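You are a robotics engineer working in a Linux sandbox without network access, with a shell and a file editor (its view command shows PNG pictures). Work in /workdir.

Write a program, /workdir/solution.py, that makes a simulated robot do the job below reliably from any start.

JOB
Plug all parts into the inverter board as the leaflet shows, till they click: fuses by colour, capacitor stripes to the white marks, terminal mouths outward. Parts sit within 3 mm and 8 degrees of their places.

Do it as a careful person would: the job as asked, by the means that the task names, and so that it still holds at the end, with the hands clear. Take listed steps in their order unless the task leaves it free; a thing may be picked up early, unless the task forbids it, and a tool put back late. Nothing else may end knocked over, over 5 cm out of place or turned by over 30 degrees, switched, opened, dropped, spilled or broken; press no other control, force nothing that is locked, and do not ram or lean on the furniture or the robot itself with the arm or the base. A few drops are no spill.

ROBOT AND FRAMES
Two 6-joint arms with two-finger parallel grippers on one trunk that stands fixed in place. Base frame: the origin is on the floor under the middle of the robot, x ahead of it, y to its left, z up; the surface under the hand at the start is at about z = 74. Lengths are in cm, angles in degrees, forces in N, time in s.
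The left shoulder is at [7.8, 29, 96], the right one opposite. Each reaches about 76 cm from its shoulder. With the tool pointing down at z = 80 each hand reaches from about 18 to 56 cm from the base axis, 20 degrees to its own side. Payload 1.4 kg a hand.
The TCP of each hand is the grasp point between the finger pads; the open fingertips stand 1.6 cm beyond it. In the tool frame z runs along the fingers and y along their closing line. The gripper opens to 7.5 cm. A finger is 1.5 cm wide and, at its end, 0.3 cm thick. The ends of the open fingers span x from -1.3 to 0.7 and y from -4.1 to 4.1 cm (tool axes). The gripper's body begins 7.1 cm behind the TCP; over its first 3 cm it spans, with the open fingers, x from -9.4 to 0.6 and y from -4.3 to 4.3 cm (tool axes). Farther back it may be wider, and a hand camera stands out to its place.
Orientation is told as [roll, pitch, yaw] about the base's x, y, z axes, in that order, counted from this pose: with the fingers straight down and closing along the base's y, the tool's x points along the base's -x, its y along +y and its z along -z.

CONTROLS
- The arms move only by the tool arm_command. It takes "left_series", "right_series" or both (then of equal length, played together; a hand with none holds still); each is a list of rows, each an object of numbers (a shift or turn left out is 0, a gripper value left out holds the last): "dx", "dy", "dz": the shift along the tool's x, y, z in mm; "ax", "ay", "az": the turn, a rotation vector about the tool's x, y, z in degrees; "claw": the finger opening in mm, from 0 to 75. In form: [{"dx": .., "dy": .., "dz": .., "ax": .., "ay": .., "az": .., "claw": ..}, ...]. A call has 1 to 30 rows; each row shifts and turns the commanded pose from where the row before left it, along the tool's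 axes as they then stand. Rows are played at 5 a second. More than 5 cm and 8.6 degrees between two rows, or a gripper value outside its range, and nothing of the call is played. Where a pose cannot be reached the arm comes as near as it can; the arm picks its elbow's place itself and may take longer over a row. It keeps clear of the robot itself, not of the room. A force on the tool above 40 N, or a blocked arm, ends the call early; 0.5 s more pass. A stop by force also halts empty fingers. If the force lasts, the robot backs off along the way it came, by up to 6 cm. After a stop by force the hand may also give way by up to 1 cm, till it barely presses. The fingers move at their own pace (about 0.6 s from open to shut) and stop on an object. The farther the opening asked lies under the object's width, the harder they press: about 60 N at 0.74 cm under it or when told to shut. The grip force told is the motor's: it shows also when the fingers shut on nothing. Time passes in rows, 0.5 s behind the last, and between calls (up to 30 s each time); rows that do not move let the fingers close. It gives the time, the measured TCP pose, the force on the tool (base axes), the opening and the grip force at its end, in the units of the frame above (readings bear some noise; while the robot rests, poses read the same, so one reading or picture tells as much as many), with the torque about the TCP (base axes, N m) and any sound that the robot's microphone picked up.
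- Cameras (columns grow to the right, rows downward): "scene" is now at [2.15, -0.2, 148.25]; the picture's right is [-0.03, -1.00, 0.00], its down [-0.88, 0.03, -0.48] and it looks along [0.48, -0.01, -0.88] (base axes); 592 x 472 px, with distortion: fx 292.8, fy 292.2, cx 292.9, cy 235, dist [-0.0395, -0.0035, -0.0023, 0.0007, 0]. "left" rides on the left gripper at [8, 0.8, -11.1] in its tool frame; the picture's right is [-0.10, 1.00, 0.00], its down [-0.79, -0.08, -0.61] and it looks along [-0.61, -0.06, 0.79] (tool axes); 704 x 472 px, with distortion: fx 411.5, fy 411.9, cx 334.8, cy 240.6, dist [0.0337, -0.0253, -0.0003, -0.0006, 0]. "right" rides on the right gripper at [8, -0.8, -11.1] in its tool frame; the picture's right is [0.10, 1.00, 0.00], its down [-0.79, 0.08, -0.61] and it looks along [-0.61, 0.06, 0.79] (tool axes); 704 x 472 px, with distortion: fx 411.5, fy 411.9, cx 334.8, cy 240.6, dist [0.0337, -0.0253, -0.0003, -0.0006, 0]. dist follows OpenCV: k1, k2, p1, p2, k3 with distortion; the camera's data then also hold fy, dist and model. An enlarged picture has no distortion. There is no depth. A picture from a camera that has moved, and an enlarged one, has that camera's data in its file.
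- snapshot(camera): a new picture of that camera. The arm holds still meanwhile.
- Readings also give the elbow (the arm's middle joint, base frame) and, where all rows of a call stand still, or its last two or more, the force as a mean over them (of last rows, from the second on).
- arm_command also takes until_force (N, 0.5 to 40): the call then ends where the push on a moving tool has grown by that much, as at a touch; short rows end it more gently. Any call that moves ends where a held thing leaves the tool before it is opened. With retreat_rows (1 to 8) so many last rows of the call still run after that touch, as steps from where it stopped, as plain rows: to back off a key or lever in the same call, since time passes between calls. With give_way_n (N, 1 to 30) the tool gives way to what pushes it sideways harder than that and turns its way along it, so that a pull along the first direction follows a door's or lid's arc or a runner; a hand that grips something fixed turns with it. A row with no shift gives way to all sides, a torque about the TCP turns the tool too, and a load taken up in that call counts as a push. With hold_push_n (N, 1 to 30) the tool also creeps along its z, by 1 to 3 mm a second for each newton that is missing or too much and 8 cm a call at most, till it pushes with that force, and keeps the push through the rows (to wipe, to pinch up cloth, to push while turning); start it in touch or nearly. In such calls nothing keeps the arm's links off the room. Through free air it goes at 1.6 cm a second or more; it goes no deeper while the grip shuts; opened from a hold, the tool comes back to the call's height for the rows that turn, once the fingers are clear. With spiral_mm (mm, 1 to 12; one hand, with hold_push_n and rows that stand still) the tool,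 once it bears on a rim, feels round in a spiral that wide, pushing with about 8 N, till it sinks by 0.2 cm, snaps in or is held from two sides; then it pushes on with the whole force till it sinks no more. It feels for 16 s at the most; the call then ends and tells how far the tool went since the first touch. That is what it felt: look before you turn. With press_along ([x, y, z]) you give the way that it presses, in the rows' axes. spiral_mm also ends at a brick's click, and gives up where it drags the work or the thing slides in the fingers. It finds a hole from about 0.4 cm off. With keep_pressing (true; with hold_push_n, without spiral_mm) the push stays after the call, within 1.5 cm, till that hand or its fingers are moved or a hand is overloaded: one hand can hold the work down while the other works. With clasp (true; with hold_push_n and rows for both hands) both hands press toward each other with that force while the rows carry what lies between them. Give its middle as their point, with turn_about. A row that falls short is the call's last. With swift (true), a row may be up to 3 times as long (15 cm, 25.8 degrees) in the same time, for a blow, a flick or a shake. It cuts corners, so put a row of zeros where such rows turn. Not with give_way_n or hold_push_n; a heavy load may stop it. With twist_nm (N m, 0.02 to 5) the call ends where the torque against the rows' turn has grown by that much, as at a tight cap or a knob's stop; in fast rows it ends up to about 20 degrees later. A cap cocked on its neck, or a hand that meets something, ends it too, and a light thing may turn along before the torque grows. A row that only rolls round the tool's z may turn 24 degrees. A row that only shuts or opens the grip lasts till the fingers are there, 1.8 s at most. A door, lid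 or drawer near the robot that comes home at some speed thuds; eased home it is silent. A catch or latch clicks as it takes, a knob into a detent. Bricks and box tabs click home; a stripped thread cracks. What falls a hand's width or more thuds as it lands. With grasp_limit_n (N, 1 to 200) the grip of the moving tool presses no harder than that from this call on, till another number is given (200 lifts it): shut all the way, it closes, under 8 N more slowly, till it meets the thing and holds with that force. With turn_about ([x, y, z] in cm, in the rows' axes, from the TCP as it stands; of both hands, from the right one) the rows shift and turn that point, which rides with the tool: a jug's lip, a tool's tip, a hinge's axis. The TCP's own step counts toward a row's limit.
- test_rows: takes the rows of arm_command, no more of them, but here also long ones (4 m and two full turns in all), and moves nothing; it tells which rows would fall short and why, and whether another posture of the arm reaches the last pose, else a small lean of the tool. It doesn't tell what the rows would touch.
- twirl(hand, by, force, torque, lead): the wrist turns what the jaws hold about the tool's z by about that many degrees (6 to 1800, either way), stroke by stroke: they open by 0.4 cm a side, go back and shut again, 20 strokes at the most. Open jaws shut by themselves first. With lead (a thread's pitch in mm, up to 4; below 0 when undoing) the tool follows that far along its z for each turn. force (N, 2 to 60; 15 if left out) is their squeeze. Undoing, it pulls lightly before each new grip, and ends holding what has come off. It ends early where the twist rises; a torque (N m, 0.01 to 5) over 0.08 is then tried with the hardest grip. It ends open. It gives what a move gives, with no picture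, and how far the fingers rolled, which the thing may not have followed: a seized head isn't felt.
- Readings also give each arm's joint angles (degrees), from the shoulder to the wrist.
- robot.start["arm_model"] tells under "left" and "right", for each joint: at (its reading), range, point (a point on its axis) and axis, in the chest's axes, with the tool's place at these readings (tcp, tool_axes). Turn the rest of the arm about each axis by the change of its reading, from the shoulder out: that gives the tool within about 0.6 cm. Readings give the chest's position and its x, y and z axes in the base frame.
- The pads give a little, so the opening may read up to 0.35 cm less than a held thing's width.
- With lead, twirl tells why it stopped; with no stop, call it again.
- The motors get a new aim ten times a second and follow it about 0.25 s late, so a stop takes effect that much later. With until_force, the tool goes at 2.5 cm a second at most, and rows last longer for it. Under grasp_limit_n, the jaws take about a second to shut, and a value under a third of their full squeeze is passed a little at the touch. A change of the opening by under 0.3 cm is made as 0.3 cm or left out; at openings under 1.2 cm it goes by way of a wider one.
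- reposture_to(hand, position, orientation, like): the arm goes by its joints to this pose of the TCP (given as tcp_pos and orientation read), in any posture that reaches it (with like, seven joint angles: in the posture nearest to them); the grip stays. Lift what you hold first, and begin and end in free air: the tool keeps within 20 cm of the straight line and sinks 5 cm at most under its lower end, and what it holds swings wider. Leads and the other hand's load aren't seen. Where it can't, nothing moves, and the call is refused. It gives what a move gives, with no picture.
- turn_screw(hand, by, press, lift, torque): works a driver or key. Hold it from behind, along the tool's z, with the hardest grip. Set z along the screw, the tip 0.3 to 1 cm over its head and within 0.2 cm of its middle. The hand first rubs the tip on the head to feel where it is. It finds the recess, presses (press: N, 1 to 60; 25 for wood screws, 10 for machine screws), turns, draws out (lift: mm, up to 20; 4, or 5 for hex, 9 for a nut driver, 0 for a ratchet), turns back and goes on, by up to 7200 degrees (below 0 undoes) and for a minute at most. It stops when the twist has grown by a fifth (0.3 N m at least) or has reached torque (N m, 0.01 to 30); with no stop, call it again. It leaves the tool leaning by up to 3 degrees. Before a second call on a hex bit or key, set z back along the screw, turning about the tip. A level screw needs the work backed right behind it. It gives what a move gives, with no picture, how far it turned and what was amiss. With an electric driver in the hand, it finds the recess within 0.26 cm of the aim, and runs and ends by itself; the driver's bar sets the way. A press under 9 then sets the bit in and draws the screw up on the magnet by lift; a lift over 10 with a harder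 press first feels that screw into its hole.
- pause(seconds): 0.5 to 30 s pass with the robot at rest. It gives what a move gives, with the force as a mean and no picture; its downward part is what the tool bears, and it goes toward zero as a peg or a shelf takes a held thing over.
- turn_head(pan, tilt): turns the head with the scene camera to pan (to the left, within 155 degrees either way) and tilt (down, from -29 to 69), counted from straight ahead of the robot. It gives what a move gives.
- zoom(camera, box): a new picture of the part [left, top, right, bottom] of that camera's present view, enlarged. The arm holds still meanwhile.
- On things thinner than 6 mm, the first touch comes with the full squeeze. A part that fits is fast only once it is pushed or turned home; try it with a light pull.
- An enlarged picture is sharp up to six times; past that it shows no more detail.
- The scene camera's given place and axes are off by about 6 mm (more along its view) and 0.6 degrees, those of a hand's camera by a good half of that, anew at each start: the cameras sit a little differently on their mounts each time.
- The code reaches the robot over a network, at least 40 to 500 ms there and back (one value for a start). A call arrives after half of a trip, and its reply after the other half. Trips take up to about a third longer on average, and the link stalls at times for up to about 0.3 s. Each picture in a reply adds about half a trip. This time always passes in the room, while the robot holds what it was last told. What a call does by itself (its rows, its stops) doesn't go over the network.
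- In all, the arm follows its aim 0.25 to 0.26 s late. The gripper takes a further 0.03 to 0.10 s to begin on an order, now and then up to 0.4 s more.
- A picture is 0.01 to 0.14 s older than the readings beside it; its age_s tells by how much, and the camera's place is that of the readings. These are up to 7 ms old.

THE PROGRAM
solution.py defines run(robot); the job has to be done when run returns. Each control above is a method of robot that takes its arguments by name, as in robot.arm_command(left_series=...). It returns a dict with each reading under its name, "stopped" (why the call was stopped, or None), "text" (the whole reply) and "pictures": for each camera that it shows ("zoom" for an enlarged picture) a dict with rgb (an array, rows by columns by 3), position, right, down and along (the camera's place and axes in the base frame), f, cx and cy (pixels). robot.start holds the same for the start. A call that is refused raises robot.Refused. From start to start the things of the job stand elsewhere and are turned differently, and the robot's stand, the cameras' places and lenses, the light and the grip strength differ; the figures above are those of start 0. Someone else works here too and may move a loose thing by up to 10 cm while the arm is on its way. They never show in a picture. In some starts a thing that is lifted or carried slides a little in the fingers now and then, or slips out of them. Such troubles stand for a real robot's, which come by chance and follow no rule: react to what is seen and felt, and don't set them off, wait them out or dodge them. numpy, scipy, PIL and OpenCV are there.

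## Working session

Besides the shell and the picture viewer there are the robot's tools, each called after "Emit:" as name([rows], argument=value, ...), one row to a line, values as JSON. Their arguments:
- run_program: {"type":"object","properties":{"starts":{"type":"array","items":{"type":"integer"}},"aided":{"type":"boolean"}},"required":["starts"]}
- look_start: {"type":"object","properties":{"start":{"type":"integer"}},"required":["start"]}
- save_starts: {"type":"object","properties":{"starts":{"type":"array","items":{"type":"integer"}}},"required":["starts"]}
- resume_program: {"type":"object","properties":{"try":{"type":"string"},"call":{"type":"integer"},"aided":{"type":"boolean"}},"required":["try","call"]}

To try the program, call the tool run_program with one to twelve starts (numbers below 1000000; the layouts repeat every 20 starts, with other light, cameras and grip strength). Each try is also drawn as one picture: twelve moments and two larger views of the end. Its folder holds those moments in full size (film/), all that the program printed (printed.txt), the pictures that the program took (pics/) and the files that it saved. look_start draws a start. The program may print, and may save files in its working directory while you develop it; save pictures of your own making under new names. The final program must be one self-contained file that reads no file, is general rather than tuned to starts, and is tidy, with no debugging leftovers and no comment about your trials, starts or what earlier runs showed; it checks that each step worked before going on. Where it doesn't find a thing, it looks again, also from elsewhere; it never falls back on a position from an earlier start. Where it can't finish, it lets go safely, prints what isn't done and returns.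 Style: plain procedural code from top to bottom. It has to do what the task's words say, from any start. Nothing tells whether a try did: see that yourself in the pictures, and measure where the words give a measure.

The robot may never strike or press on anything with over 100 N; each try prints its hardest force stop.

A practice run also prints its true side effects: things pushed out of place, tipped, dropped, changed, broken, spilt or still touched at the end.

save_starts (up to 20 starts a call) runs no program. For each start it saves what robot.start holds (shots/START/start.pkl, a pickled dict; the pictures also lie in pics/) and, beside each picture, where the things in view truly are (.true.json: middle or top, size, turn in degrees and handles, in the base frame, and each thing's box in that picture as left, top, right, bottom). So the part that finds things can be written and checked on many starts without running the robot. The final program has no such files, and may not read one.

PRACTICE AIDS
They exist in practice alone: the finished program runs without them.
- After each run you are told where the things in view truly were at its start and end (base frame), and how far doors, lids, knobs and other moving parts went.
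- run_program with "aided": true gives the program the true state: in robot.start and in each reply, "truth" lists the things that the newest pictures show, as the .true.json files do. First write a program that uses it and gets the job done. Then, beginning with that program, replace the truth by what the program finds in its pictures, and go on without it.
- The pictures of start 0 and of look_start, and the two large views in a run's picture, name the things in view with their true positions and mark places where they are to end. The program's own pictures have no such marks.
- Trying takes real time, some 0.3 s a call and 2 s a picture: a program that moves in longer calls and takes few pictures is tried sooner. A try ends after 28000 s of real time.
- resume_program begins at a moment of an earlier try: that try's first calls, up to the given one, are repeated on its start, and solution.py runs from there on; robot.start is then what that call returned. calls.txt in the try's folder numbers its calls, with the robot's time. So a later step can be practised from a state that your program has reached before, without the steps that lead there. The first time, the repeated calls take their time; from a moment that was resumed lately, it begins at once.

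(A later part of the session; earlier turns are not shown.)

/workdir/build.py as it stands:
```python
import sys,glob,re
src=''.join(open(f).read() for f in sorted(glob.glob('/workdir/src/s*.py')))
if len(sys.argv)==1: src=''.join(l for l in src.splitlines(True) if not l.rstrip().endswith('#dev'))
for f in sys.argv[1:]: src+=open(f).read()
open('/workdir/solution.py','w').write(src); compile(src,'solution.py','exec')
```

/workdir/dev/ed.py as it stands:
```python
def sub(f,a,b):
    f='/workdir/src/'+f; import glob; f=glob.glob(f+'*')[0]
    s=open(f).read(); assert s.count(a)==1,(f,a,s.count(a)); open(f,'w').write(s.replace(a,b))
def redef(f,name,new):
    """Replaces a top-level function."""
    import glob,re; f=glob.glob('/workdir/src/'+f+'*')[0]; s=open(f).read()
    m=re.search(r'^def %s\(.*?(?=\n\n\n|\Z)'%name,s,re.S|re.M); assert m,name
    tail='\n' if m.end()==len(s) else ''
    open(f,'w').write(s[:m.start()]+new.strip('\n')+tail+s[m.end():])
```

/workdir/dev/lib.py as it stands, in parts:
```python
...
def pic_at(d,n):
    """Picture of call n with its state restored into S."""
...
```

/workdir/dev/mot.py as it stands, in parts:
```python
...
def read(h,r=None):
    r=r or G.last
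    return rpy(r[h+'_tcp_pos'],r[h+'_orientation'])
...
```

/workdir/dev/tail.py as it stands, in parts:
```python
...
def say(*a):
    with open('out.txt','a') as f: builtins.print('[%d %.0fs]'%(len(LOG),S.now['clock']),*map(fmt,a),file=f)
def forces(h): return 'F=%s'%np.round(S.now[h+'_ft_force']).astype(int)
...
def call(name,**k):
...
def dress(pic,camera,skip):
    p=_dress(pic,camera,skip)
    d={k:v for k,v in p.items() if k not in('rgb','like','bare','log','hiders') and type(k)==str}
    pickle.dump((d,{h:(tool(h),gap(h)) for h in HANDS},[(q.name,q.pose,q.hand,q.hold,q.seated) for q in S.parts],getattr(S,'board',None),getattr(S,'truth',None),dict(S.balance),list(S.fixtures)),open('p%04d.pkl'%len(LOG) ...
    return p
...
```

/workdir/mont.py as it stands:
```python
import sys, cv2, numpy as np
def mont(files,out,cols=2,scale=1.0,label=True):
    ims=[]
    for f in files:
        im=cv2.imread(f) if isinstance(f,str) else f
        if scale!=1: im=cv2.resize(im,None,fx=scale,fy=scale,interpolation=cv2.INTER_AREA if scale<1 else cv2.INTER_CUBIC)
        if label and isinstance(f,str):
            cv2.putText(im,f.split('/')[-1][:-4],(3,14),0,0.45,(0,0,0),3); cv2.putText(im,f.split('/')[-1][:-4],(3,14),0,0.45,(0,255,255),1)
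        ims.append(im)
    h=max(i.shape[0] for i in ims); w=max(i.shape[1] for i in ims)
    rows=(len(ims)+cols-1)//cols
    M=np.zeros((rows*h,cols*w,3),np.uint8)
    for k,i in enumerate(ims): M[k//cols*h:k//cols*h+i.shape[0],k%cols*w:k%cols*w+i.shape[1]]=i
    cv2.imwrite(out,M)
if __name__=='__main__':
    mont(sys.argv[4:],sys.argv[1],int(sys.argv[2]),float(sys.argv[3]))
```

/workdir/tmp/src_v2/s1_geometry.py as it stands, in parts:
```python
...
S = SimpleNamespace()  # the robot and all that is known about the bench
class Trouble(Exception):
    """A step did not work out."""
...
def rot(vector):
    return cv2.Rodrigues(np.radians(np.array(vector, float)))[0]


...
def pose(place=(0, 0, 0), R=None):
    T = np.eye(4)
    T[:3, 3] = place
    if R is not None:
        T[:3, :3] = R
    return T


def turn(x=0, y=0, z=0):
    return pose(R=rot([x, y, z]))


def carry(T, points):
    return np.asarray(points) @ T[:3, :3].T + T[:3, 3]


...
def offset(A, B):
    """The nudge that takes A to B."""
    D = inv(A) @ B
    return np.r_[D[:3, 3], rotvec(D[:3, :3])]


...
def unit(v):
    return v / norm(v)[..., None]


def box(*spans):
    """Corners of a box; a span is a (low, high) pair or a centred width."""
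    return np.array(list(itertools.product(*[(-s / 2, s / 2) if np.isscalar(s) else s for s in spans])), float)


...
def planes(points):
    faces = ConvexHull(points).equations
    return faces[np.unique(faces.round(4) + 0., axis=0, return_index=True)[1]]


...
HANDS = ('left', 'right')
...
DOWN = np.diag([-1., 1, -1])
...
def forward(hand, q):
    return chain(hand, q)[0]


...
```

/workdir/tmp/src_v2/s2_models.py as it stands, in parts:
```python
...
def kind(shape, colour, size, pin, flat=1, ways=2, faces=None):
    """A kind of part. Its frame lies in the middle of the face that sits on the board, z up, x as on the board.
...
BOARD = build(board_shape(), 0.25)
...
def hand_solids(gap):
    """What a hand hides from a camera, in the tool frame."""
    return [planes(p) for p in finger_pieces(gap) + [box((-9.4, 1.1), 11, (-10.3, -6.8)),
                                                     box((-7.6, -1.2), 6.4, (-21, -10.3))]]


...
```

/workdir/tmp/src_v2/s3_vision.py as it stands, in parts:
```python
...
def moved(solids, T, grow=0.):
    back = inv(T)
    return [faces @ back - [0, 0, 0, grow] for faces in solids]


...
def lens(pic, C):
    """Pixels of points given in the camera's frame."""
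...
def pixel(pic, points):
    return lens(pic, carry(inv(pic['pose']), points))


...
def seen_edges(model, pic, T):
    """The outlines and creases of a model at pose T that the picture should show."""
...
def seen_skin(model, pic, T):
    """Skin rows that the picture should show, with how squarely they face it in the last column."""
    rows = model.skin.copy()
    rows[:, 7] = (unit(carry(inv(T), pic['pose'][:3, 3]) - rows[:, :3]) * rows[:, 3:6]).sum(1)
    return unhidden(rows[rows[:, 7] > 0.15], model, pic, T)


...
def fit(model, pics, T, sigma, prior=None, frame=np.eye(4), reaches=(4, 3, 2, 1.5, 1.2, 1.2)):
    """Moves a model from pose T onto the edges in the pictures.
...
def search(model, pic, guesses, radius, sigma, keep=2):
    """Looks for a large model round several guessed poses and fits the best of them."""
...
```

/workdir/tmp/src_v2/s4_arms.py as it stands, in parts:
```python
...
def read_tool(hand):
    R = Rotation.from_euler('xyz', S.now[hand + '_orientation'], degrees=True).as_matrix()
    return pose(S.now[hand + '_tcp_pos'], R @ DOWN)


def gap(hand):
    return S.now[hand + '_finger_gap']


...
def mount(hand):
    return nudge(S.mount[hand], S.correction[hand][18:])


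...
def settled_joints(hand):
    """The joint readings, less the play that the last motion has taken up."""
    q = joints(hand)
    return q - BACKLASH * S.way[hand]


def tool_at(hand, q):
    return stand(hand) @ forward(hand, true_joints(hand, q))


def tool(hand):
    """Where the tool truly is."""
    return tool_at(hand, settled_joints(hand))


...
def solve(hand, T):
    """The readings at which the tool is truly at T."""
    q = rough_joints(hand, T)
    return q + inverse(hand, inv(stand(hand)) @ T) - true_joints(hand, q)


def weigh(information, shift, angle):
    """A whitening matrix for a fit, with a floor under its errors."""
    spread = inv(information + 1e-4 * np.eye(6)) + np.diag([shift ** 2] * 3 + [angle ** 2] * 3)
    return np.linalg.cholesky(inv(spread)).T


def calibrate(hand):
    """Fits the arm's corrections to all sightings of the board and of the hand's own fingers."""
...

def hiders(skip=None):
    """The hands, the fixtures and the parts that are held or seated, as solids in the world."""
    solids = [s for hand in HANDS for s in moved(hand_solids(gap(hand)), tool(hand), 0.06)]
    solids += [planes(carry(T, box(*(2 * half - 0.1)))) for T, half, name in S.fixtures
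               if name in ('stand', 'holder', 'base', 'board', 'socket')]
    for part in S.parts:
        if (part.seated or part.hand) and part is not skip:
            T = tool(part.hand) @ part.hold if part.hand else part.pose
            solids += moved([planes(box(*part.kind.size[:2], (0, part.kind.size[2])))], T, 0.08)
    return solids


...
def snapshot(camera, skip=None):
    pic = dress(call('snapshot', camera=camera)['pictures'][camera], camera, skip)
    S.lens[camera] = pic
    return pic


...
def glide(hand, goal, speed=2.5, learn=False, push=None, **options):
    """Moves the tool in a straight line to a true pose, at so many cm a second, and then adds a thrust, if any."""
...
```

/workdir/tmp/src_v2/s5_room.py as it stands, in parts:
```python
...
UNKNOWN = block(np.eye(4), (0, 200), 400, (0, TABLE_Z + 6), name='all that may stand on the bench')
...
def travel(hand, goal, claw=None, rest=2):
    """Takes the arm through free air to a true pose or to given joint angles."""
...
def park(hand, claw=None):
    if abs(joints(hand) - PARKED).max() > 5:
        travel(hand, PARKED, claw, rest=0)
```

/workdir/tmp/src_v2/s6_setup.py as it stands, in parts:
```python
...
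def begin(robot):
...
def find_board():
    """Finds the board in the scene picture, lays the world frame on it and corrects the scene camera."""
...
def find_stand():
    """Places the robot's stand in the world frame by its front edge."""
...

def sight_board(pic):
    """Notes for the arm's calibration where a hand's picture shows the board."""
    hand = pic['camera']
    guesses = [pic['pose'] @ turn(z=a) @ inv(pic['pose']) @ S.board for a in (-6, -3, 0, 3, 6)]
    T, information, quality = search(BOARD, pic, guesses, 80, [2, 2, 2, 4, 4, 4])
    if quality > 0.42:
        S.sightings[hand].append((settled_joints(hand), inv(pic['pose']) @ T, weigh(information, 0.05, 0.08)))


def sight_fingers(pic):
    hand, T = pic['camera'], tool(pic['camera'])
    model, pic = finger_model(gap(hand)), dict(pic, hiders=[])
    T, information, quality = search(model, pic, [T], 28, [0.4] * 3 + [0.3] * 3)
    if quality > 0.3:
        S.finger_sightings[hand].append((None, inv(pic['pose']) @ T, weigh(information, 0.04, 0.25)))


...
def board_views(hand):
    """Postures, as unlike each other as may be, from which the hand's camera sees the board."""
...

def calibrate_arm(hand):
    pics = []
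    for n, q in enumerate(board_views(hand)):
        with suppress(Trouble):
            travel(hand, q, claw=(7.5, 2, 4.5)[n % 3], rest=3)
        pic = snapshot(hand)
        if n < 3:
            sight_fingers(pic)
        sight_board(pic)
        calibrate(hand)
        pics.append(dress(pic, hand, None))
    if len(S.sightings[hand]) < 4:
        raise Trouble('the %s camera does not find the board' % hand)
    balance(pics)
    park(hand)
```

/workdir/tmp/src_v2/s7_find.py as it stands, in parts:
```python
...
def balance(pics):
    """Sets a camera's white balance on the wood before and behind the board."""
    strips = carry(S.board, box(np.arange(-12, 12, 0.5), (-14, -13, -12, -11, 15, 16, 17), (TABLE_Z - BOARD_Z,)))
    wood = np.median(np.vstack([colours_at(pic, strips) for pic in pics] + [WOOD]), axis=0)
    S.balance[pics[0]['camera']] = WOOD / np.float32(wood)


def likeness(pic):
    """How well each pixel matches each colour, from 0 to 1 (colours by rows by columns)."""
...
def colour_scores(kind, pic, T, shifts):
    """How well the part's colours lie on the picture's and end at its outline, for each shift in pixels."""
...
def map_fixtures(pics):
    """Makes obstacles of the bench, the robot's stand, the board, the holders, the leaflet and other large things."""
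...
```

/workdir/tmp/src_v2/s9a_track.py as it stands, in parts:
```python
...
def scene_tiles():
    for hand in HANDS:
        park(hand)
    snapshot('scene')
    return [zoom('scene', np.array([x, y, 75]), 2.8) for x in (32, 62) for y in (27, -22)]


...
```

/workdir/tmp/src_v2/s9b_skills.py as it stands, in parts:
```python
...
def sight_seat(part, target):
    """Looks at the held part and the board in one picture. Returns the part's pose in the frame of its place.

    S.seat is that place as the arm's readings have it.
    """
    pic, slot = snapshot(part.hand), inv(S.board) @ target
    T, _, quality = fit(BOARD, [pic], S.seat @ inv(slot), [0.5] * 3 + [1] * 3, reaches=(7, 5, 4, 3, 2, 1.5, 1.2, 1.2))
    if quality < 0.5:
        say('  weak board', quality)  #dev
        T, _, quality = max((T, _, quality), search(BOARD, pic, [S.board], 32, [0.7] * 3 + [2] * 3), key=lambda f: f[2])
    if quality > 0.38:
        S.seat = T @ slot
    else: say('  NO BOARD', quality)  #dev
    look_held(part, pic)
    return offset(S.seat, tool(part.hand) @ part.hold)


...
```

View /workdir/tmp/m.png

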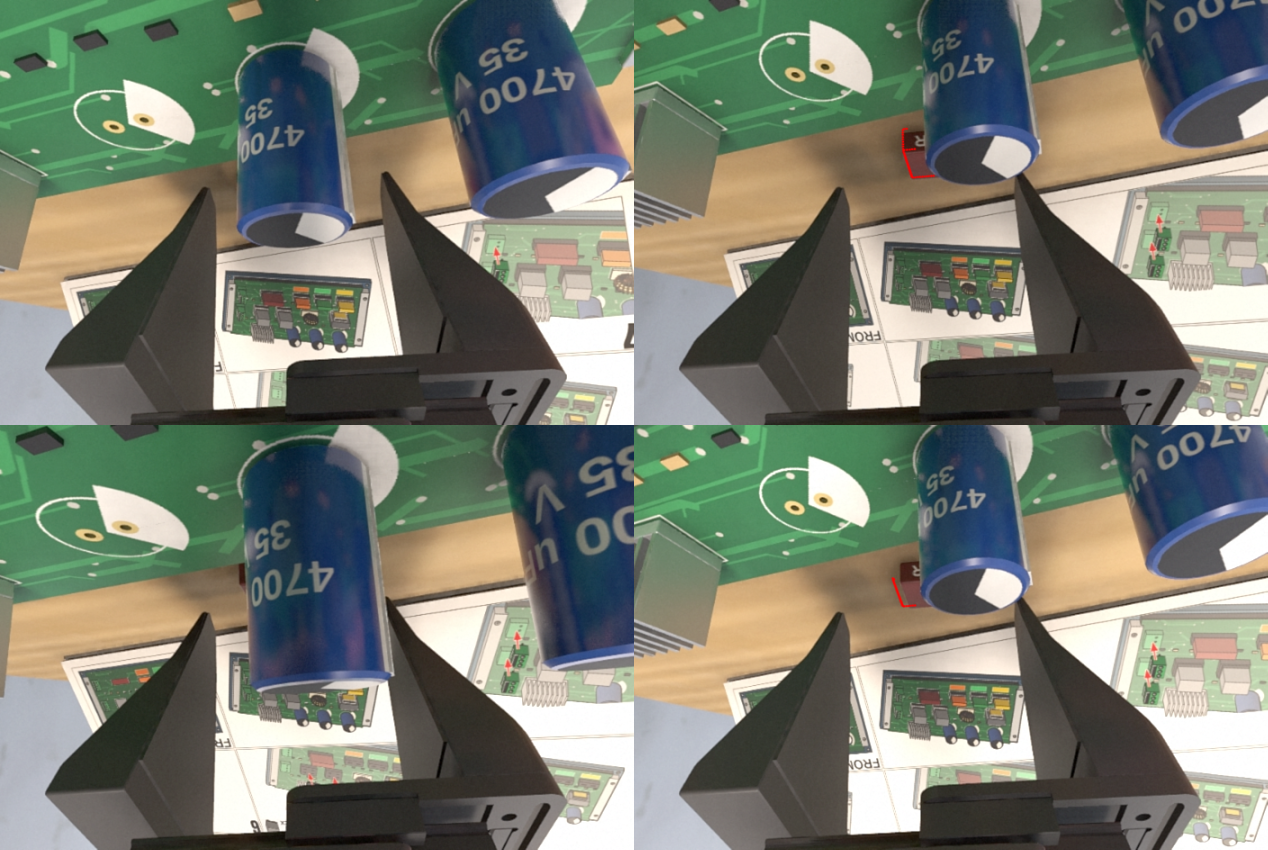

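```bash
cd /workdir; sed -n '/^\[64[4-9]/,/^\[670/p' runs/020_start5/out.txt | grep -v "half way\|ways"| cut -c1-150;  sed -n '/^\[74[7-9]/,/^\[842/p' runs/020_start5/out.txt | grep -E "moved|FETCH|taken|OPTIONS|text" | cut -c1-110; rm -f tmp/m.png; python3 mont.py tmp/m.png 4 0.8 $(ls runs/020_start5/o*held* | awk -F/o '$2+0>=658 && $2+0<=668 || $2+0>=768 && $2+0<=786' | head -8)
```

```text
[646 1105s]   inspect relay 0.92 0.92
[647 1105s]   inspect relay 0.92 0.92
[647 1105s]   lay at [26 -3.60 76] up [0.00 .00 1.00] lean 16.40
[651 1117s] FETCH orange fuse left cost 0.52 at [27 14 76] lean 0.71 w 0.86
[653 1120s]   examine orange fuse 1.10 [0.18 .07 -.02 1.47 -.02 -.42]
[655 1124s]   close_in [0.11 -.19 .10 .07 .21 .25] F=[ 0 -1  2]
[656 1125s]   gripped 0.82 of 0.86
[658 1128s]   held orange fuse gap 0.82 [0.28 .35] [0.29 .37] [0.06 .33] [0.13 .42] [0.11 .35]
[658 1128s]      moved 0.37 [0.08 -.01 -.03 .03 .38 .02]
[658 1128s] OPTIONS orange fuse left direct 1.02 handover None limit 12.16
[661 1133s]   held orange fuse gap 0.82 [0.23 .29] [0.23 .30] [0.13 .25] [0.23 .30] [-.01 .17]
[661 1133s]      moved 0.29 [0.02 .02 -.01 .02 -.18 -.02]
[661 1133s]  ABOVE 0 aim [0.00 .00] place [-.16 .14 1.69 .13 -.37 .08] seat [0.12 -.05 -.03 -.02 .11 -.01] lean 0.26 u [-1.00 .07]
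[662 1134s]    steered 1 0.06 q3 65.99
[663 1136s]  LAND place [0.22 .10 .99 -.24 -1.01 .09] pin 1.10 F=[-6  5  7]
[666 1140s]   held orange fuse gap 0.82 [0.18 .22] [0.18 .23] [0.07 .26] [0.08 .39] [0.07 .18]
[666 1140s]      moved 0.23 [0.05 -.01 -.06 -.01 -.48 .02]
[666 1140s]  ABOVE 1 aim [0.00 .00] place [0.01 -.19 1.79 .12 -.61 -.10] seat [0.13 -.11 -.09 -.32 -.06 .01] lean 0.30 u [-1.00 .07]
[666 1140s]   lay at [31 -6.00 76] up [0.00 .00 1.00] lean 0.49
[670 1148s] FETCH orange fuse left cost 0.52 at [31 -6.00 76] lean 0.00 w 0.86
[748 1297s]   text: every row is in reach
[757 1311s]      moved 0.73 [-.02 -.03 .05 .58 -.03 .03]
[757 1311s] OPTIONS yellow fuse left direct 12.16 handover 4.38 limit 12.16
[759 1316s]      moved 0.60 [-.00 -.00 .01 -.17 .06 -.03]
[764 1329s]   taken 0.82 of 0.86 F=[-1 -3  2] giver moved [-.01 .04 .00]
[768 1337s]      moved 0.75 [0.16 .02 .11 .06 -8.98 .03]
[768 1337s] OPTIONS yellow fuse right direct 1.31 handover None limit 12.16
[771 1343s]      moved 0.41 [0.05 .00 .03 .02 -.15 -.02]
[776 1350s]      moved 0.46 [0.01 -.00 .00 .00 2.11 -.01]
[780 1355s]      moved 0.46 [0.01 .00 .00 -.02 .15 -.02]
[784 1360s]      moved 0.46 [-.07 .00 -.04 -.00 .37 .04]
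[788 1365s]      moved 0.45 [-.01 .00 -.01 .01 .04 .00]
[792 1371s]      moved 0.45 [-.01 -.00 -.01 -.01 .08 -.02]
[796 1375s]      moved 0.41 [-.01 .00 -.00 .02 .02 .00]
[803 1384s]      moved 0.48 [-.01 -.00 -.01 -.00 .05 .00]
[807 1389s]      moved 0.43 [-.05 -.00 -.03 -.05 .04 .02]
[812 1396s]      moved 0.49 [0.02 -.00 .01 .03 -.17 -.02]
[816 1401s]      moved 0.44 [-.05 -.00 -.04 -.04 .32 .04]
[825 1413s]      moved 0.45 [0.02 -.00 .01 .03 -.14 -.06]
[827 1415s]      moved 0.45 [0.00 -.00 .00 -.01 -.04 -.01]
[828 1417s]   text: stopped in row 6 (right hand): the arm was blocked; the commanded pose is now the measured
[830 1421s] OPTIONS yellow fuse right direct 1.11 handover None limit 12.16
[834 1425s]      moved 0.40 [0.02 .00 -.03 .10 -.85 -.03]
[838 1430s]      moved 0.47 [0.10 -.01 .06 .04 .99 -.06]
[839 1433s]   text: heard: snap
```

View /workdir/tmp/m.png

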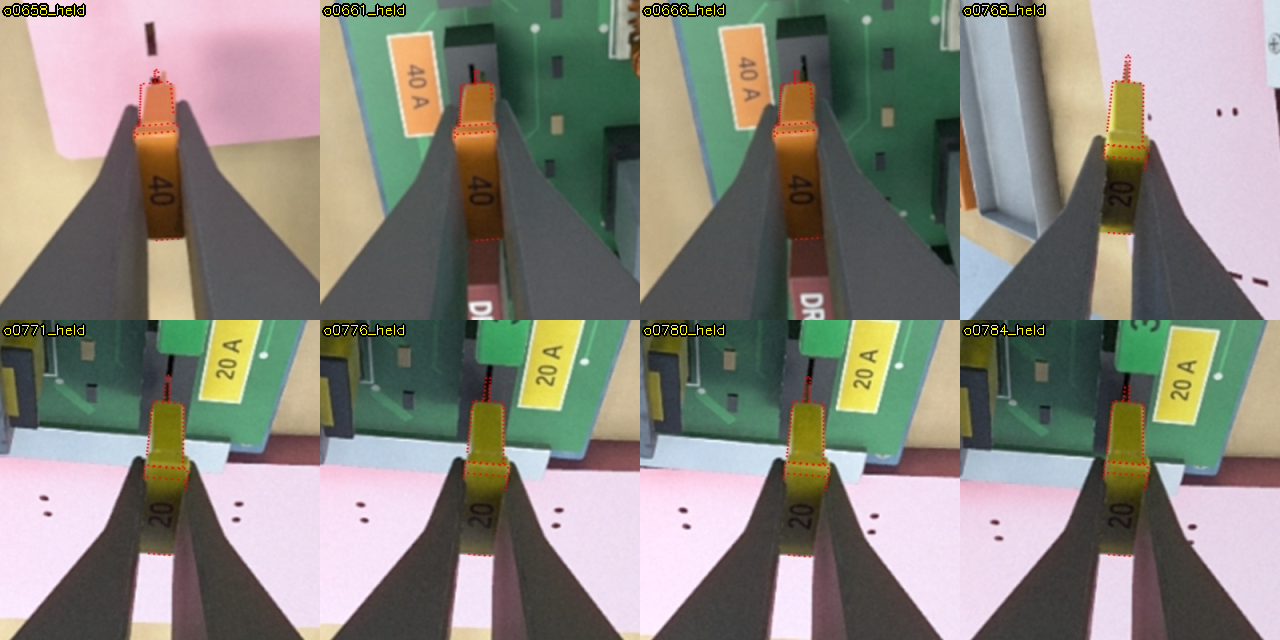

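```bash
cd /workdir; export OMP_NUM_THREADS=1; sed -n '1,/^def locate/p' src/s7_find.py; grep -A1 "^\[768" runs/020_start5/out.txt | head -3; grep -n -i -A6 "def fuse" src/s2_models.py
```

```text
# ---------------------------------------------------------------- recognising parts

def colours_at(pic, points):
    points = points[in_frame(pic, points)]
    u, v = np.rint(pixel(pic, points[~hidden(points, pic['pose'][:3, 3], pic['hiders'])])).astype(int).T
    return pic['rgb'][v, u]


def balance(pics):
    """Sets a camera's white balance on the wood before and behind the board."""
    strips = carry(S.board, box(np.arange(-12, 12, 0.5), (-14, -13, -12, -11, 15, 16, 17), (TABLE_Z - BOARD_Z,)))
    wood = np.median(np.vstack([colours_at(pic, strips) for pic in pics] + [WOOD]), axis=0)
    S.balance[pics[0]['camera']] = WOOD / np.float32(wood)


def likeness(pic):
    """How well each pixel matches each colour, from 0 to 1 (colours by rows by columns)."""
    if 'like' not in pic:
        rgb = cv2.GaussianBlur(pic['rgb'].astype(np.float32), (0, 0), 0.8) * S.balance[pic['camera']] / 255
        hue, saturation, value = cv2.split(cv2.cvtColor(rgb, cv2.COLOR_RGB2HSV))
        channels = ((hue + 60) % 360 - 60, 6), (saturation, 0.09), (value, 0.15)
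        pic['like'] = np.array([np.clip(1 - np.max([np.maximum(low - x, x - high) / soft for (x, soft), (low, high)
                                                    in zip(channels, ranges)], axis=0), 0, 1)
                                for ranges in SHADES.values()])
        pic['like'][1][(pic['rgb'][..., 0] > 248) & (rgb[..., 2] > 1.03 * rgb[..., 1]) & (saturation < 0.4)] = 1  # glare
        pic['bare'] = pic['like'][:2].max(0)
    return pic['like']


def colour_scores(kind, pic, T, shifts):
    """How well the part's colours lie on the picture's and end at its outline, for each shift in pixels."""
    skin = seen_skin(kind.model, pic, T)
    if len(skin) < 8:
        return np.zeros(len(shifts))
    skin = skin[::len(skin) // 160 + 1]
    like, colours = likeness(pic).reshape(len(COLOURS), -1), skin[:, 6].astype(int)
    i = shifted_pixels(pic, pixel(pic, carry(T, skin[:, :3])), shifts)
    sideways = skin[:, 3:6] @ T[2, :3] < 0.5
    inside = np.maximum(like[colours[:, None], i], 0.7 * sideways[:, None] * (1 - pic['bare'].ravel()[i]))
    weight = skin[:, 7] * np.where(sideways, 0.5, 1)
    w, t, h = kind.size
    hull = cv2.convexHull(pixel(pic, carry(T, box(w + 0.4, t + 0.4, (-0.2, h + 0.2)))).astype(np.float32))[:, 0]
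    rim = np.vstack([hull + (np.roll(hull, 1, 0) - hull) * share for share in np.arange(0.1, 1, 0.2)])
    i = shifted_pixels(pic, rim, shifts)
    spill = np.maximum(like[COLOURS.index(kind.colour), i], 0.8 - 0.8 * pic['bare'].ravel()[i]).mean(0)
    return weight @ inside / weight.sum() - 0.7 * spill


def floor_at(point):
    """The height of the bench, a holder or the board under a point."""
    return max([TABLE_Z] + [T[2, 3] + half[2] for T, half, name in S.fixtures if name in ('holder', 'board')
                            and (abs(carry(inv(T), point)[:2]) < half[:2]).all()])


def middle(kind, T):
    return carry(T, [0, 0, kind.size[2] / 2])


def resting_poses(kind, floor):
    """The poses in which a part can rest on a floor at the origin, each with a bonus for how likely it is."""
    ups = [(0, 0, 0), (180, 0, 0), (90, 0, 0), (0, -90, 0)] + [(-90, 0, 0), (0, 90, 0)] * (kind.ways == 1)
    ups = [turn(*up) for up in ups]
    if kind is KINDS['capacitor']:
        ups += [turn(y=-90) @ turn(z=roll) for roll in (45, 135, 225, 315)]
    for up in ups:
        stuck = up[2, 2] > 0.9 and abs(floor - FOAM_Z) < 0.1
        T = up @ pose([0, 0, -kind.size[2] / 2])
        height = floor + (kind.size[2] / 2 if stuck else -carry(T, kind.model.corners)[:, 2].min())
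        likely = stuck or up[2, kind.flat] > 0.9 or kind is KINDS['capacitor'] and abs(up[2, 2]) < 0.1
        halved = abs(up[2, 2]) > 0.9 and kind.flat == 1
        for yaw in np.arange(-90, 90 if halved else 270, 15):
            yield pose([0, 0, height], S.board[:3, :3] @ rot([0, 0, yaw])) @ T, 0.04 if likely else -0.06


def rate(kind, pic, T, sigma, prior=None, axes=None, reaches=(6, 4, 3, 2, 1.5, 1.2)):
    """Fits a part from pose T. Returns how well it then matches the picture (about 1 at best) and its pose."""
    frame = inv(T) @ pose(middle(kind, T), axes)
    T, _, quality = fit(kind.model, [pic], T, sigma, prior, frame, reaches)
    return quality + 0.5 * colour_scores(kind, pic, T, np.zeros((1, 2), int))[0], T


def unlikely(kind, pic, T):
    """A penalty for a pose in which a part would be sunk into what it rests on, hang above it or be mostly hidden."""
    body = placed(T, part_balls(kind)[:27])
    sunk = -clearance(body, S.fixtures)
    hanging = carry(T, kind.model.corners)[:, 2].min() - floor_at(middle(kind, T))
    unseen = hidden((body[:, :3] + middle(kind, T)) / 2, pic['pose'][:3, 3], pic['hiders']).mean()
    return 0.5 * np.clip(sunk - 0.3, 0, 1) + 0.3 * np.clip(hanging - 0.5, 0, 1) + np.clip(unseen - 0.5, 0, 1)


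def locate(kind, pic, point, radius, known=None):
[768 1337s]   held yellow fuse gap 0.78 [0.42 .50] [0.42 .51] [0.53 .75] [0.45 .69] [0.33 .61]
[768 1337s]      moved 0.75 [0.16 .02 .11 .06 -8.98 .03]
[768 1337s] OPTIONS yellow fuse right direct 1.31 handover None limit 12.16
94:def fuse_shape(colour):
95-    return [(box(2.85, 0.68, (0, 1.84)), colour, 1),
96-            (box(2.9, 0.87, (1.84, 2.15)), colour, 1)] + blades(pairs(0.8, 0), 0.77, 1.1)
97-
98-
99-def driver_shape():
100-    letters = [box(0.15, 0.63, print_at(2.79)) + [x, 0.01, 0] for x in (-1.555, -0.93, -0.3, 0.515, 1.1)]
```

```bash
cd /workdir; export OMP_NUM_THREADS=1; sed -n '/^def locate/,$p' src/s7_find.py; grep -n -A16 "^SHADES" src/s2_models.py; cat > tmp/c5.py <<'E'
exec(open('/workdir/dev/lib.py').read())
d=sys.argv[1]
for n in map(int,sys.argv[2:]):
    p=pic_at(d,n); q=[q for q in S.parts if q.hand][0]; p['hiders']=hiders(q); k=q.kind; T=tool(q.hand)@q.hold
    T,_,quality=fit(k.model,[p],T,[.12]*3+[1]*3)
    skin=seen_skin(k.model,p,T); uv=np.rint(pixel(p,carry(T,skin[:,:3]))).astype(int); like=likeness(p)
    hsv=cv2.cvtColor((p['rgb'][uv[:,1],uv[:,0]][None]*S.balance[q.hand]/255).astype(np.float32),cv2.COLOR_RGB2HSV)[0]
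    print(n,q.name,'quality %.2f colour %.2f'%(quality,colour_scores(k,p,T,np.zeros((1,2),int))[0]),'like %.2f'%like[skin[:,6].astype(int),uv[:,1],uv[:,0]].mean(),'edges',len(seen_edges(k.model,p,T)),np.percentile(hsv,[15,50,85],axis=0).T.ravel())
E
python3 tmp/c5.py runs/020_start5 658 661 666 768 771 780
```

```text
def locate(kind, pic, point, radius, known=None):
    """Looks for a resting part round a point, first of all as it was known to lie. Returns its match and pose."""
    scale = pic['f'] / norm(pic['pose'][:3, 3] - point)
    step = max(2, round(0.25 * scale))
    shifts, found = shift_grid(radius * scale, step), []
    uv = pixel(pic, point)

    def slid(T, shift):
        return pose(ground(pic, uv + shift, middle(kind, T)[2]) - middle(kind, T)) @ T

    floors = {round(floor_at(ground(pic, uv, z) + shift), 1) for z in (75, 77) for shift in box(3, 3, (0,))}
    guesses = [[] if known is None else [(known, 0.08)]] + [resting_poses(kind, floor) for floor in floors]
    for T, bonus in itertools.chain(*guesses):
        T = slid(T, 0)
        scores = colour_scores(kind, pic, T, shifts)
        if scores.max() > 0.15:
            scores += edge_scores(kind.model, pic, T, shifts, step / 2)
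            T = slid(T, shifts[scores.argmax()])
            found.append((scores.max() + bonus - unlikely(kind, pic, T), bonus, T))
    best = (0, None)
    for _, bonus, T in sorted(found, key=lambda f: -f[0])[:5]:
        score, T = rate(kind, pic, T, [0.6, 0.6, 0.15, 6, 6, 12])
        best = max(best, (score + bonus - unlikely(kind, pic, T), T), key=lambda b: b[0])
    return best


# ---------------------------------------------------------------- surveying the bench
# The plan is a view from above, with x along its rows and y along its columns.

PLAN_STEP = 0.2
PLAN = box(np.arange(12, 88, PLAN_STEP), np.arange(-54, 66, PLAN_STEP), (75.,)).reshape(380, 600, 3)


def plan_of(pics, layer):
    """One layer of each picture, laid together on the plan; not a number where no picture reaches."""
    plan = np.full(PLAN.shape[:2], np.nan, np.float32)
    for pic in pics:
        likeness(pic)
        seen = in_frame(pic, PLAN, 6) & ((PLAN - pic['pose'][:3, 3]) @ pic['pose'][:3, 2] > 5)
        plan[seen] = cv2.remap(layer(pic), pixel(pic, PLAN).astype(np.float32), None, cv2.INTER_LINEAR)[seen]
    return plan


def shaped(mask, operation, size):
    brush = cv2.getStructuringElement(cv2.MORPH_ELLIPSE, (int(size / PLAN_STEP) | 1,) * 2)
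    return cv2.morphologyEx(mask.astype(np.uint8), operation, brush) > 0


def patches(mask, least):
    """The plan's points of each patch of at least so many square cm, the largest first."""
    _, labels, stats, _ = cv2.connectedComponentsWithStats(mask.astype(np.uint8))
    return [PLAN[labels == k] for k in np.argsort(-stats[:, 4]) if k and stats[k, 4] * PLAN_STEP ** 2 > least]


def covered(points):
    """The part of the plan that lies within the outline of these points."""
    cells = np.rint((points[:, :2] - PLAN[0, 0, :2])[:, ::-1] / PLAN_STEP).astype(np.int32)
    return cv2.fillConvexPoly(np.zeros(PLAN.shape[:2], np.uint8), cv2.convexHull(cells), 1) > 0


def shadow(solid, margin=0.):
    """The part of the plan that a box covers, seen from the scene camera."""
    T, half, _ = solid
    rays = carry(T, box(*(2 * (half + [margin, margin, 0])))) - S.lens['scene']['pose'][:3, 3]
    return covered(S.lens['scene']['pose'][:3, 3] + rays * (PLAN[0, 0, 2] - S.lens['scene']['pose'][2, 3]) / rays[:, 2:])


def rectangle(points, z):
    """The pose and the sides of the smallest rectangle round the points; its y is the longer side."""
    place, sides, angle = cv2.minAreaRect(points[:, :2].astype(np.float32))
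    return pose([*place, z], rot([0, 0, angle + 90 * (sides[0] > sides[1])])), sorted(sides)


def map_fixtures(pics):
    """Makes obstacles of the bench, the robot's stand, the board, the holders, the leaflet and other large things."""
    bare = plan_of(pics, lambda pic: pic['bare']) > 0.5
    foam = plan_of(pics, lambda pic: pic['like'][1]) > 0.5
    S.fixtures = [block(np.eye(4), (0, 200), 400, (0, TABLE_Z), name='bench'), S.stand,
                  block(S.board, 30.4, 17.8, (-2.2, -0.9), name='base'),
                  block(S.board, 27, 16, (-2.2, 0), name='board')]
    S.fixtures += [block(S.board @ pose([x, 0, 0]), 1.5, 14, (-1, 0.3), name='clamp') for x in (-13.95, 13.95)]
    S.fixtures += [block(S.board @ pose([x, y, 0]), *SOCKETS[name.split()[-1]], (0, z), name='socket')
                   for name, (x, y, z) in itertools.chain(*STEPS) if z]
    for points in patches(shaped(foam, cv2.MORPH_CLOSE, 2), 150):
        T = fit(FOAM, pics, rectangle(points, FOAM_Z)[0], [1, 1, 0.02, 0.1, 0.1, 3], reaches=(6, 5, 4, 3, 2, 1.5))[0]
        S.fixtures.append(block(T, 12.4, 28, (-1.4, 0), name='holder'))
    lit = plan_of([S.lens['scene']], lambda pic: pic['bare'] * pic['rgb'][..., 0]) * S.balance['scene'][0] > 125
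    S.bench = covered(np.vstack(patches(shaped(lit, cv2.MORPH_OPEN, 0.6), 120)))
    S.taken = shadow(S.fixtures[2], 0.15) | shadow(S.fixtures[3])
    large = shaped(shaped(S.bench & ~bare & ~S.taken, cv2.MORPH_CLOSE, 0.6), cv2.MORPH_OPEN, 5.2)
    for points in patches(large, 38):
        outline = cv2.convexHull(points[:, :2].astype(np.float32))[:, 0]
        if outline[:, 0].min() > S.board[0, 3] + 10 and abs(outline[:, 1].mean() - S.board[1, 3]) < 25:
            add_leaflet(outline)
        else:
            T, sides = rectangle(points, TABLE_Z)
            S.fixtures += [block(T, *sides, (0, 2.4), name='thing')] * (sides[1] < 30)
        S.taken |= shaped(covered(points), cv2.MORPH_DILATE, 1)


def add_leaflet(outline):
    """The leaflet stands on that edge of its patch which faces the robot."""
    ends = np.roll(outline, 1, 0)
    k = ((norm(ends - outline)) * ((outline + ends)[:, 0] / 2 < outline[:, 0].min() + 8)).argmax()
    along = unit(ends[k] - outline[k]) * np.sign(ends[k, 1] - outline[k, 1])
    foot = pose([*outline[k], TABLE_Z], np.c_[[along[1], -along[0], 0], [*along, 0], [0, 0, 1]])
    x, y, _ = carry(inv(foot), np.c_[outline, outline[:, 0]]).T
    S.fixtures.append(block(foot @ pose([0.8, 0, 0]) @ turn(y=10), (0, 14), (y[x < 4].min(), y[x < 4].max()), (0, 29),
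                            name='leaflet'))


def spots(pics):
    """Points of the plan where something small lies: neither wood nor foam, or a change on the board."""
    thing = plan_of(pics, lambda pic: np.maximum(1 - pic['bare'], norm(edge_field(pic, 0.5)).reshape(pic['bare'].shape)))
    thing *= S.bench & ~S.taken & ~(shadow(S.stand, 0.5) if pics[0]['camera'] == 'scene' else S.taken)
    strength = cv2.GaussianBlur(np.nan_to_num(thing), (0, 0), 0.8 / PLAN_STEP)
    peaks = (strength > 0.45) & (strength == cv2.dilate(strength, np.ones((11, 11))))
    return PLAN[peaks][np.argsort(-strength[peaks])]


def likely_kinds(pic, point):
    """The names of the kinds whose colours show round a point."""
    patch = point + box(*[np.linspace(-1.5, 1.5, 15)] * 2, (0,))
    u, v = np.rint(pixel(pic, patch[in_frame(pic, patch)])).astype(int).T
    shares = likeness(pic)[:, v, u].sum(1) / len(patch)
    return [name for name, kind in KINDS.items() if shares[COLOURS.index(kind.colour)] > 0.045]
8:SHADES = {
9-    'wood': ((32, 41), (0.31, 0.49), (0.3, 1.3)),
10-    'foam': ((-38, -9), (0.17, 0.47), (0.5, 1.8)),
11-    'dark': (ANY_HUE, (0, 0.28), (0, 0.48)),
12-    'grey': (ANY_HUE, (0, 0.15), (0.4, 1.0)),
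13-    'white': (ANY_HUE, (0, 0.2), (0.7, 2)),
14-    'blue': ((212, 245), (0.25, 1), (0.15, 2)),
15-    'red': ((-5, 8), (0.38, 0.8), (0.2, 0.85)),
16-    'green': ((118, 155), (0.35, 0.9), (0.25, 2)),
17-    'yellow': ((43, 68), (0.52, 1), (0.55, 2)),
18-    'orange': ((14, 32), (0.56, 1), (0.6, 2)),
19-    'copper': ((15, 38), (0.52, 1), (0.1, 0.65)),
20-}
21-COLOURS = list(SHADES)
22-
23-
24-def build(pieces, pitch=0.12):
658 orange fuse quality 0.35 colour -0.03 like 0.43 edges 60 [15.92 22.5  25.92  0.72  0.81  0.91  0.23  0.44  0.95]
661 orange fuse quality 0.45 colour -0.31 like 0.44 edges 57 [24.26 25.63 26.89  0.8   0.86  0.92  0.22  0.38  0.76]
666 orange fuse quality 0.39 colour -0.32 like 0.43 edges 57 [24.43 25.74 26.93  0.79  0.86  0.91  0.2   0.37  0.72]
768 yellow fuse quality 0.47 colour 0.05 like 0.47 edges 75 [35.96 45.54 47.28  0.56  0.8   0.83  0.13  0.54  0.69]
771 yellow fuse quality 0.51 colour -0.21 like 0.26 edges 82 [31.02 46.51 51.99  0.38  0.81  0.95  0.15  0.3   0.48]
780 yellow fuse quality 0.54 colour -0.16 like 0.43 edges 84 [30.16 47.07 50.21  0.36  0.81  0.93  0.17  0.32  0.56]
```

```bash
cd /workdir; cat > tmp/e5.py <<'E'
import sys; sys.path.insert(0,'/workdir/dev')
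from ed import *
redef('s4','hiders','''def hiders(skip=None):
    """The hands, the fixtures and the parts that are held or seated, as solids in the world."""
    solids = [s for hand in HANDS for s in moved(hand_solids(gap(hand)), tool(hand), 0.06)]
    names = ('stand', 'holder') + ('base', 'board', 'socket') * (skip is not BOARD)
    solids += [planes(carry(T, box(*(2 * half - 0.1)))) for T, half, name in S.fixtures if name in names]
    for part in S.parts:
        if (part.seated or part.hand) and part is not skip:
            T = tool(part.hand) @ part.hold if part.hand else part.pose
            solids += moved([planes(box(*part.kind.size[:2], (0, part.kind.size[2])))], T, 0.08)
    return solids
''')
redef('s6','sight_board','''def sight_board(pic, q):
    """Notes for the arm's calibration where a picture, taken at joints q, shows the board. Returns whether it does."""
    hand = pic['camera']
    camera = tool_at(hand, q) @ mount(hand)
    pic = dict(pic, pose=camera, hiders=moved(pic['hiders'], camera @ inv(pic['pose'])))
    guesses = [camera @ turn(z=a) @ inv(camera) @ S.board for a in range(-9, 10, 3)]
    T, information, quality = search(BOARD, pic, guesses, 90, [2, 2, 2, 4, 4, 4], keep=3)
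    say('  sighted', hand, quality, offset(S.board, T))  #dev
    if quality > 0.42:
        S.sightings[hand].append((q, inv(camera) @ T, weigh(information, 0.05, 0.08)))
        calibrate(hand)
    return quality > 0.42
''')
redef('s6','calibrate_arm','''def calibrate_arm(hand):
    pics, unclear = [], []
    for n, q in enumerate(board_views(hand)):
        with suppress(Trouble):
            travel(hand, q, claw=(7.5, 2, 4.5)[n % 3], rest=3)
        pic = snapshot(hand, BOARD)
        if n < 3:
            sight_fingers(pic)
        unclear = [look for look in [(pic, settled_joints(hand))] + unclear if not sight_board(*look)]
        pics.append(dress(pic, hand, None))
    if len(S.sightings[hand]) < 4:
        raise Trouble('the %s camera does not find the board' % hand)
    balance(pics)
    park(hand)
''')
sub('s9b','pic, slot = snapshot(part.hand), inv','pic, slot = snapshot(part.hand, BOARD), inv')
E
python3 tmp/e5.py; cat > dev/x3.py <<'E'
def run(robot):
    begin(robot)
    for hand in HANDS: park(hand)
    call('turn_head', pan=0, tilt=58); find_board(); find_stand(); balance([S.lens['scene']]); map_fixtures(scene_tiles()); S.fixtures.append(UNKNOWN)
    hand='left'; calibrate_arm(hand); out=[]
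    q0=solve(hand,pose([S.board[0,3]-2,S.board[1,3]+6,86],rot([0,0,-30])@DOWN)); say(q0)
    travel(hand,q0); T0=tool(hand); r=np.r_[unit(T0[:2,3]-[6,30]),0]
    ds=np.arange(-15,25,.02); q3=np.array([solve(hand,pose(r*d)@T0)[2] for d in ds])
    for want in (70,60,52,46,42,38,34,30,26,22,18,22,26,30,34,38,42,46,52,60):
        goal=pose(r*ds[abs(q3-want).argmin()])@T0
        try: glide(hand,goal,speed=2,rest=5)
        except Trouble as t: say('T',t)
        pic=snapshot(hand,BOARD); T,_,quality=search(BOARD,pic,[S.board],50,[1]*3+[2]*3)
        true=S.board@inv(T)@tool(hand); raw=np.delete(S.now[hand+'_joint angles'],2)
        R=pose(R=np.c_[r,np.cross([0,0,1],r),[0,0,1]]); F=lambda A,B:np.r_[(B[:3,3]-A[:3,3])@R[:3,:3],offset(A,B)[3:]]
        say(want,'q%.2f'%quality,'aim',S.aim[hand][1:4].round(1).tolist(),'raw',raw[1:4].tolist(),'fk-read',F(read_tool(hand),forward(hand,raw))[[0,2,4]],'true-tool',F(tool(hand),true)[[0,2,4]],'true-goal',F(goal,true)[[0,2,4]],'q3true %.1f'%solve(hand,true)[2],'elbow',S.now[hand+'_elbow'],forces(hand))
    park(hand)
E
python3 build.py dev/tail.py dev/x3.py
```

```text
(no output)
```

Emit:
run_program(starts=[8])

```text
start 8: the program ran to its end; ended at 131 s after 70 calls; force stops 0; side effects: none; picture: runs/021_start8/film.png
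truly, at the start (base frame, cm): smoothing capacitor middle [54.9, 26.6, 75.2], turned -38.0 degrees; smoothing capacitor middle [31.9, 16.8, 77.0], turned -90.0 degrees; smoothing capacitor middle [41.7, 12.6, 75.2], turned 88.0 degrees; heat sink middle [60.0, -32.5, 75.2], turned -149.0 degrees; drive transformer middle [54.9, -15.6, 75.5], turned -103.0 degrees; ring choke middle [20.6, 0.3, 74.8], turned 11.0 degrees; changeover relay middle [54.4, -21.7, 75.0], turned 112.0 degrees; changeover relay middle [52.5, -4.3, 75.0], turned 161.0 degrees; blade fuse middle [26.9, 30.1, 74.4], turned 83.0 degrees; blade fuse middle [39.1, 23.6, 75.9], turned -90.0 degrees; blade fuse middle [24.7, 16.8, 75.9], turned -90.0 degrees; driver module middle [22.4, -15.6, 74.6], turned 6.0 degrees; terminal plug middle [36.9, -33.4, 75.9], turned -99.0 degrees; terminal plug middle [22.6, -31.2, 75.9], turned -99.0 degrees; parts holder middle [33.8, -29.5, 74.7], turned -99.0 degrees; parts holder middle [35.5, 20.2, 74.7], turned -90.0 degrees
truly, at the end (base frame, cm): smoothing capacitor middle [54.9, 26.6, 75.2], turned -38.0 degrees; smoothing capacitor middle [31.9, 16.8, 77.0], turned -90.0 degrees; smoothing capacitor middle [41.7, 12.6, 75.2], turned 88.0 degrees; heat sink middle [60.0, -32.5, 75.2], turned -149.0 degrees; drive transformer middle [54.9, -15.6, 75.5], turned -103.0 degrees; ring choke middle [20.6, 0.3, 74.8], turned 11.0 degrees; changeover relay middle [54.4, -21.7, 75.0], turned 112.0 degrees; changeover relay middle [52.5, -4.3, 75.0], turned 161.0 degrees; blade fuse middle [26.9, 30.1, 74.4], turned 83.0 degrees; blade fuse middle [39.1, 23.6, 75.9], turned -90.0 degrees; blade fuse middle [24.7, 16.8, 75.9], turned -90.0 degrees; driver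 module middle [22.4, -15.6, 74.6], turned 6.0 degrees; terminal plug middle [36.9, -33.4, 75.9], turned -99.0 degrees; terminal plug middle [22.6, -31.2, 75.9], turned -99.0 degrees; multimeter middle [23.5, 51.5, 75.1], turned -90.0 degrees; fuse tin middle [34.0, 50.5, 75.0], turned -90.0 degrees
```

```bash
cd /workdir; cut -d']' -f2- runs/021_start8/out.txt | cut -c1-220
```

```text
   stand [0.28 .00 .00 -.00 .00 .73] 0.62
   sighted left 0.67 [0.98 -.55 -.30 -.91 1.33 -4.01]
   sighted left 0.63 [-.04 -.04 -.13 .02 .75 .62]
   sighted left 0.60 [-.16 -.33 -.11 -.48 .31 -.32]
   sighted left 0.64 [0.04 -.03 -.04 .02 .19 .03]
   sighted left 0.61 [0.00 .00 .03 .06 .05 -.07]
   sighted left 0.62 [-.04 -.01 .05 .02 -.05 -.07]
   sighted left 0.64 [-.12 .04 .00 .17 -.03 .04]
 [43 47 66 69 91 8.59]
 70 q0.65 aim [43.1, 70.8, 65.6] raw [44.8, 70.3, 66.0] fk-read [-.02 -.05 .02] true-tool [-.08 .03 -.03] true-goal [-.06 -.32 .07] q3true 70.6 elbow [21.0, 15.8, 114.69] F=[ 6 -5  1]
 60 q0.65 aim [51.4, 58.9, 71.6] raw [49.7, 60.6, 70.6] fk-read [0.00 .06 -.07] true-tool [-.05 .03 -.18] true-goal [-.10 .05 -.32] q3true 61.2 elbow [22.11, 14.8, 113.09] F=[-8  7 -1]
 52 q0.64 aim [55.8, 50.9, 75.2] raw [53.7, 53.3, 73.9] fk-read [-.02 .00 .03] true-tool [-.05 .02 -.13] true-goal [-.19 .09 -.33] q3true 53.9 elbow [22.91, 13.99, 111.6] F=[-7  7 -1]
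 46 q0.65 aim [58.9, 44.9, 78.0] raw [56.7, 47.5, 76.7] fk-read [-.05 .01 .03] true-tool [-.09 .02 -.00] true-goal [-.21 .17 -.27] q3true 48.1 elbow [23.49, 13.4, 110.5] F=[-9  8 -1]
 42 q0.65 aim [61.0, 40.9, 79.9] raw [59.4, 42.4, 79.1] fk-read [-.00 .03 .03] true-tool [-.06 .05 -.11] true-goal [-.08 .17 -.25] q3true 43.2 elbow [23.91, 13.01, 109.38] F=[-9  8 -1]
 38 q0.65 aim [63.1, 36.9, 81.8] raw [61.4, 38.8, 80.7] fk-read [-.01 -.06 .03] true-tool [-.08 .01 -.08] true-goal [-.10 .12 -.27] q3true 39.8 elbow [24.3, 12.71, 108.71] F=[-9  8 -2]
 34 q0.65 aim [65.3, 32.8, 83.8] raw [63.0, 35.6, 82.3] fk-read [-.01 -.01 .03] true-tool [-.08 .02 -.08] true-goal [-.20 .12 -.24] q3true 36.8 elbow [24.53, 12.41, 108.0] F=[-8  8 -2]
 30 q0.65 aim [67.3, 28.8, 85.7] raw [65.4, 30.7, 84.5] fk-read [0.02 .03 -.07] true-tool [-.12 .04 -.04] true-goal [-.06 .17 -.38] q3true 32.4 elbow [24.89, 12.09, 107.0] F=[-4  3  0]
 26 q0.65 aim [69.3, 24.9, 87.7] raw [67.9, 25.8, 87.2] fk-read [-.02 .01 .03] true-tool [-.17 .03 -.10] true-goal [-.13 .20 -.28] q3true 29.2 elbow [25.19, 11.82, 105.9] F=[-7  7  0]
 22 q0.65 aim [71.3, 20.8, 87.7] raw [69.9, 21.8, 88.0] fk-read [0.00 .04 -.06] true-tool [-.20 .01 -.02] true-goal [0.26 .08 -1.17] q3true 26.5 elbow [25.4, 11.5, 105.1] F=[-4  5  0]
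 18 q0.65 aim [73.1, 17.3, 87.7] raw [71.0, 19.7, 87.6] fk-read [-.00 .00 .06] true-tool [-.12 .03 -.05] true-goal [0.92 .01 -2.59] q3true 23.3 elbow [25.49, 11.39, 104.6] F=[-4  4  0]
 22 q0.65 aim [68.7, 22.7, 87.7] raw [68.5, 26.2, 86.0] fk-read [0.03 .04 -.17] true-tool [-.16 .05 .10] true-goal [-.13 -.63 .03] q3true 28.1 elbow [25.3, 11.7, 105.71] F=[ 5 -4 -1]
 26 q0.65 aim [66.6, 24.9, 87.7] raw [68.5, 23.8, 88.1] fk-read [-.01 -.03 .03] true-tool [-.11 .03 -.17] true-goal [0.06 .46 -.62] q3true 27.2 elbow [25.3, 11.7, 105.71] F=[ 0  1 -1]
 30 q0.65 aim [64.6, 30.8, 84.1] raw [66.2, 30.3, 84.5] fk-read [-.00 .02 -.07] true-tool [-.11 .04 .09] true-goal [-.08 -.38 .26] q3true 31.2 elbow [25.01, 12.0, 106.58] F=[ 7 -6  0]
 34 q0.65 aim [62.6, 34.7, 82.2] raw [64.4, 34.1, 82.6] fk-read [-.01 .00 .02] true-tool [-.08 .04 .06] true-goal [-.04 -.47 .29] q3true 34.6 elbow [24.72, 12.2, 107.39] F=[ 8 -8  0]
 38 q0.65 aim [60.5, 38.8, 80.2] raw [62.5, 37.8, 81.1] fk-read [-.02 .00 .12] true-tool [-.06 .07 .00] true-goal [-.09 -.43 .49] q3true 38.1 elbow [24.42, 12.51, 108.2] F=[ 8 -7  1]
 42 q0.65 aim [58.4, 42.9, 78.3] raw [60.1, 42.0, 79.0] fk-read [0.02 .01 -.09] true-tool [-.05 .04 .02] true-goal [-.06 -.31 .31] q3true 42.3 elbow [24.0, 12.81, 109.2] F=[ 8 -8  1]
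 46 q0.65 aim [56.3, 46.9, 76.4] raw [58.3, 45.8, 77.3] fk-read [-.00 -.04 .02] true-tool [-.06 .04 -.00] true-goal [-.09 -.39 .50] q3true 46.1 elbow [23.8, 13.22, 109.9] F=[ 7 -7  1]
 52 q0.65 aim [53.1, 52.8, 73.6] raw [54.7, 52.1, 74.3] fk-read [0.02 .03 .02] true-tool [-.03 .05 -.08] true-goal [-.07 -.27 .21] q3true 52.4 elbow [23.1, 13.8, 111.18] F=[ 8 -7  1]
 60 q0.64 aim [48.7, 60.9, 70.0] raw [50.5, 60.0, 70.8] fk-read [-.01 .03 .02] true-tool [-.07 .03 -.06] true-goal [-.10 -.34 .34] q3true 60.4 elbow [22.1, 14.49, 112.81] F=[ 6 -6  0]
```

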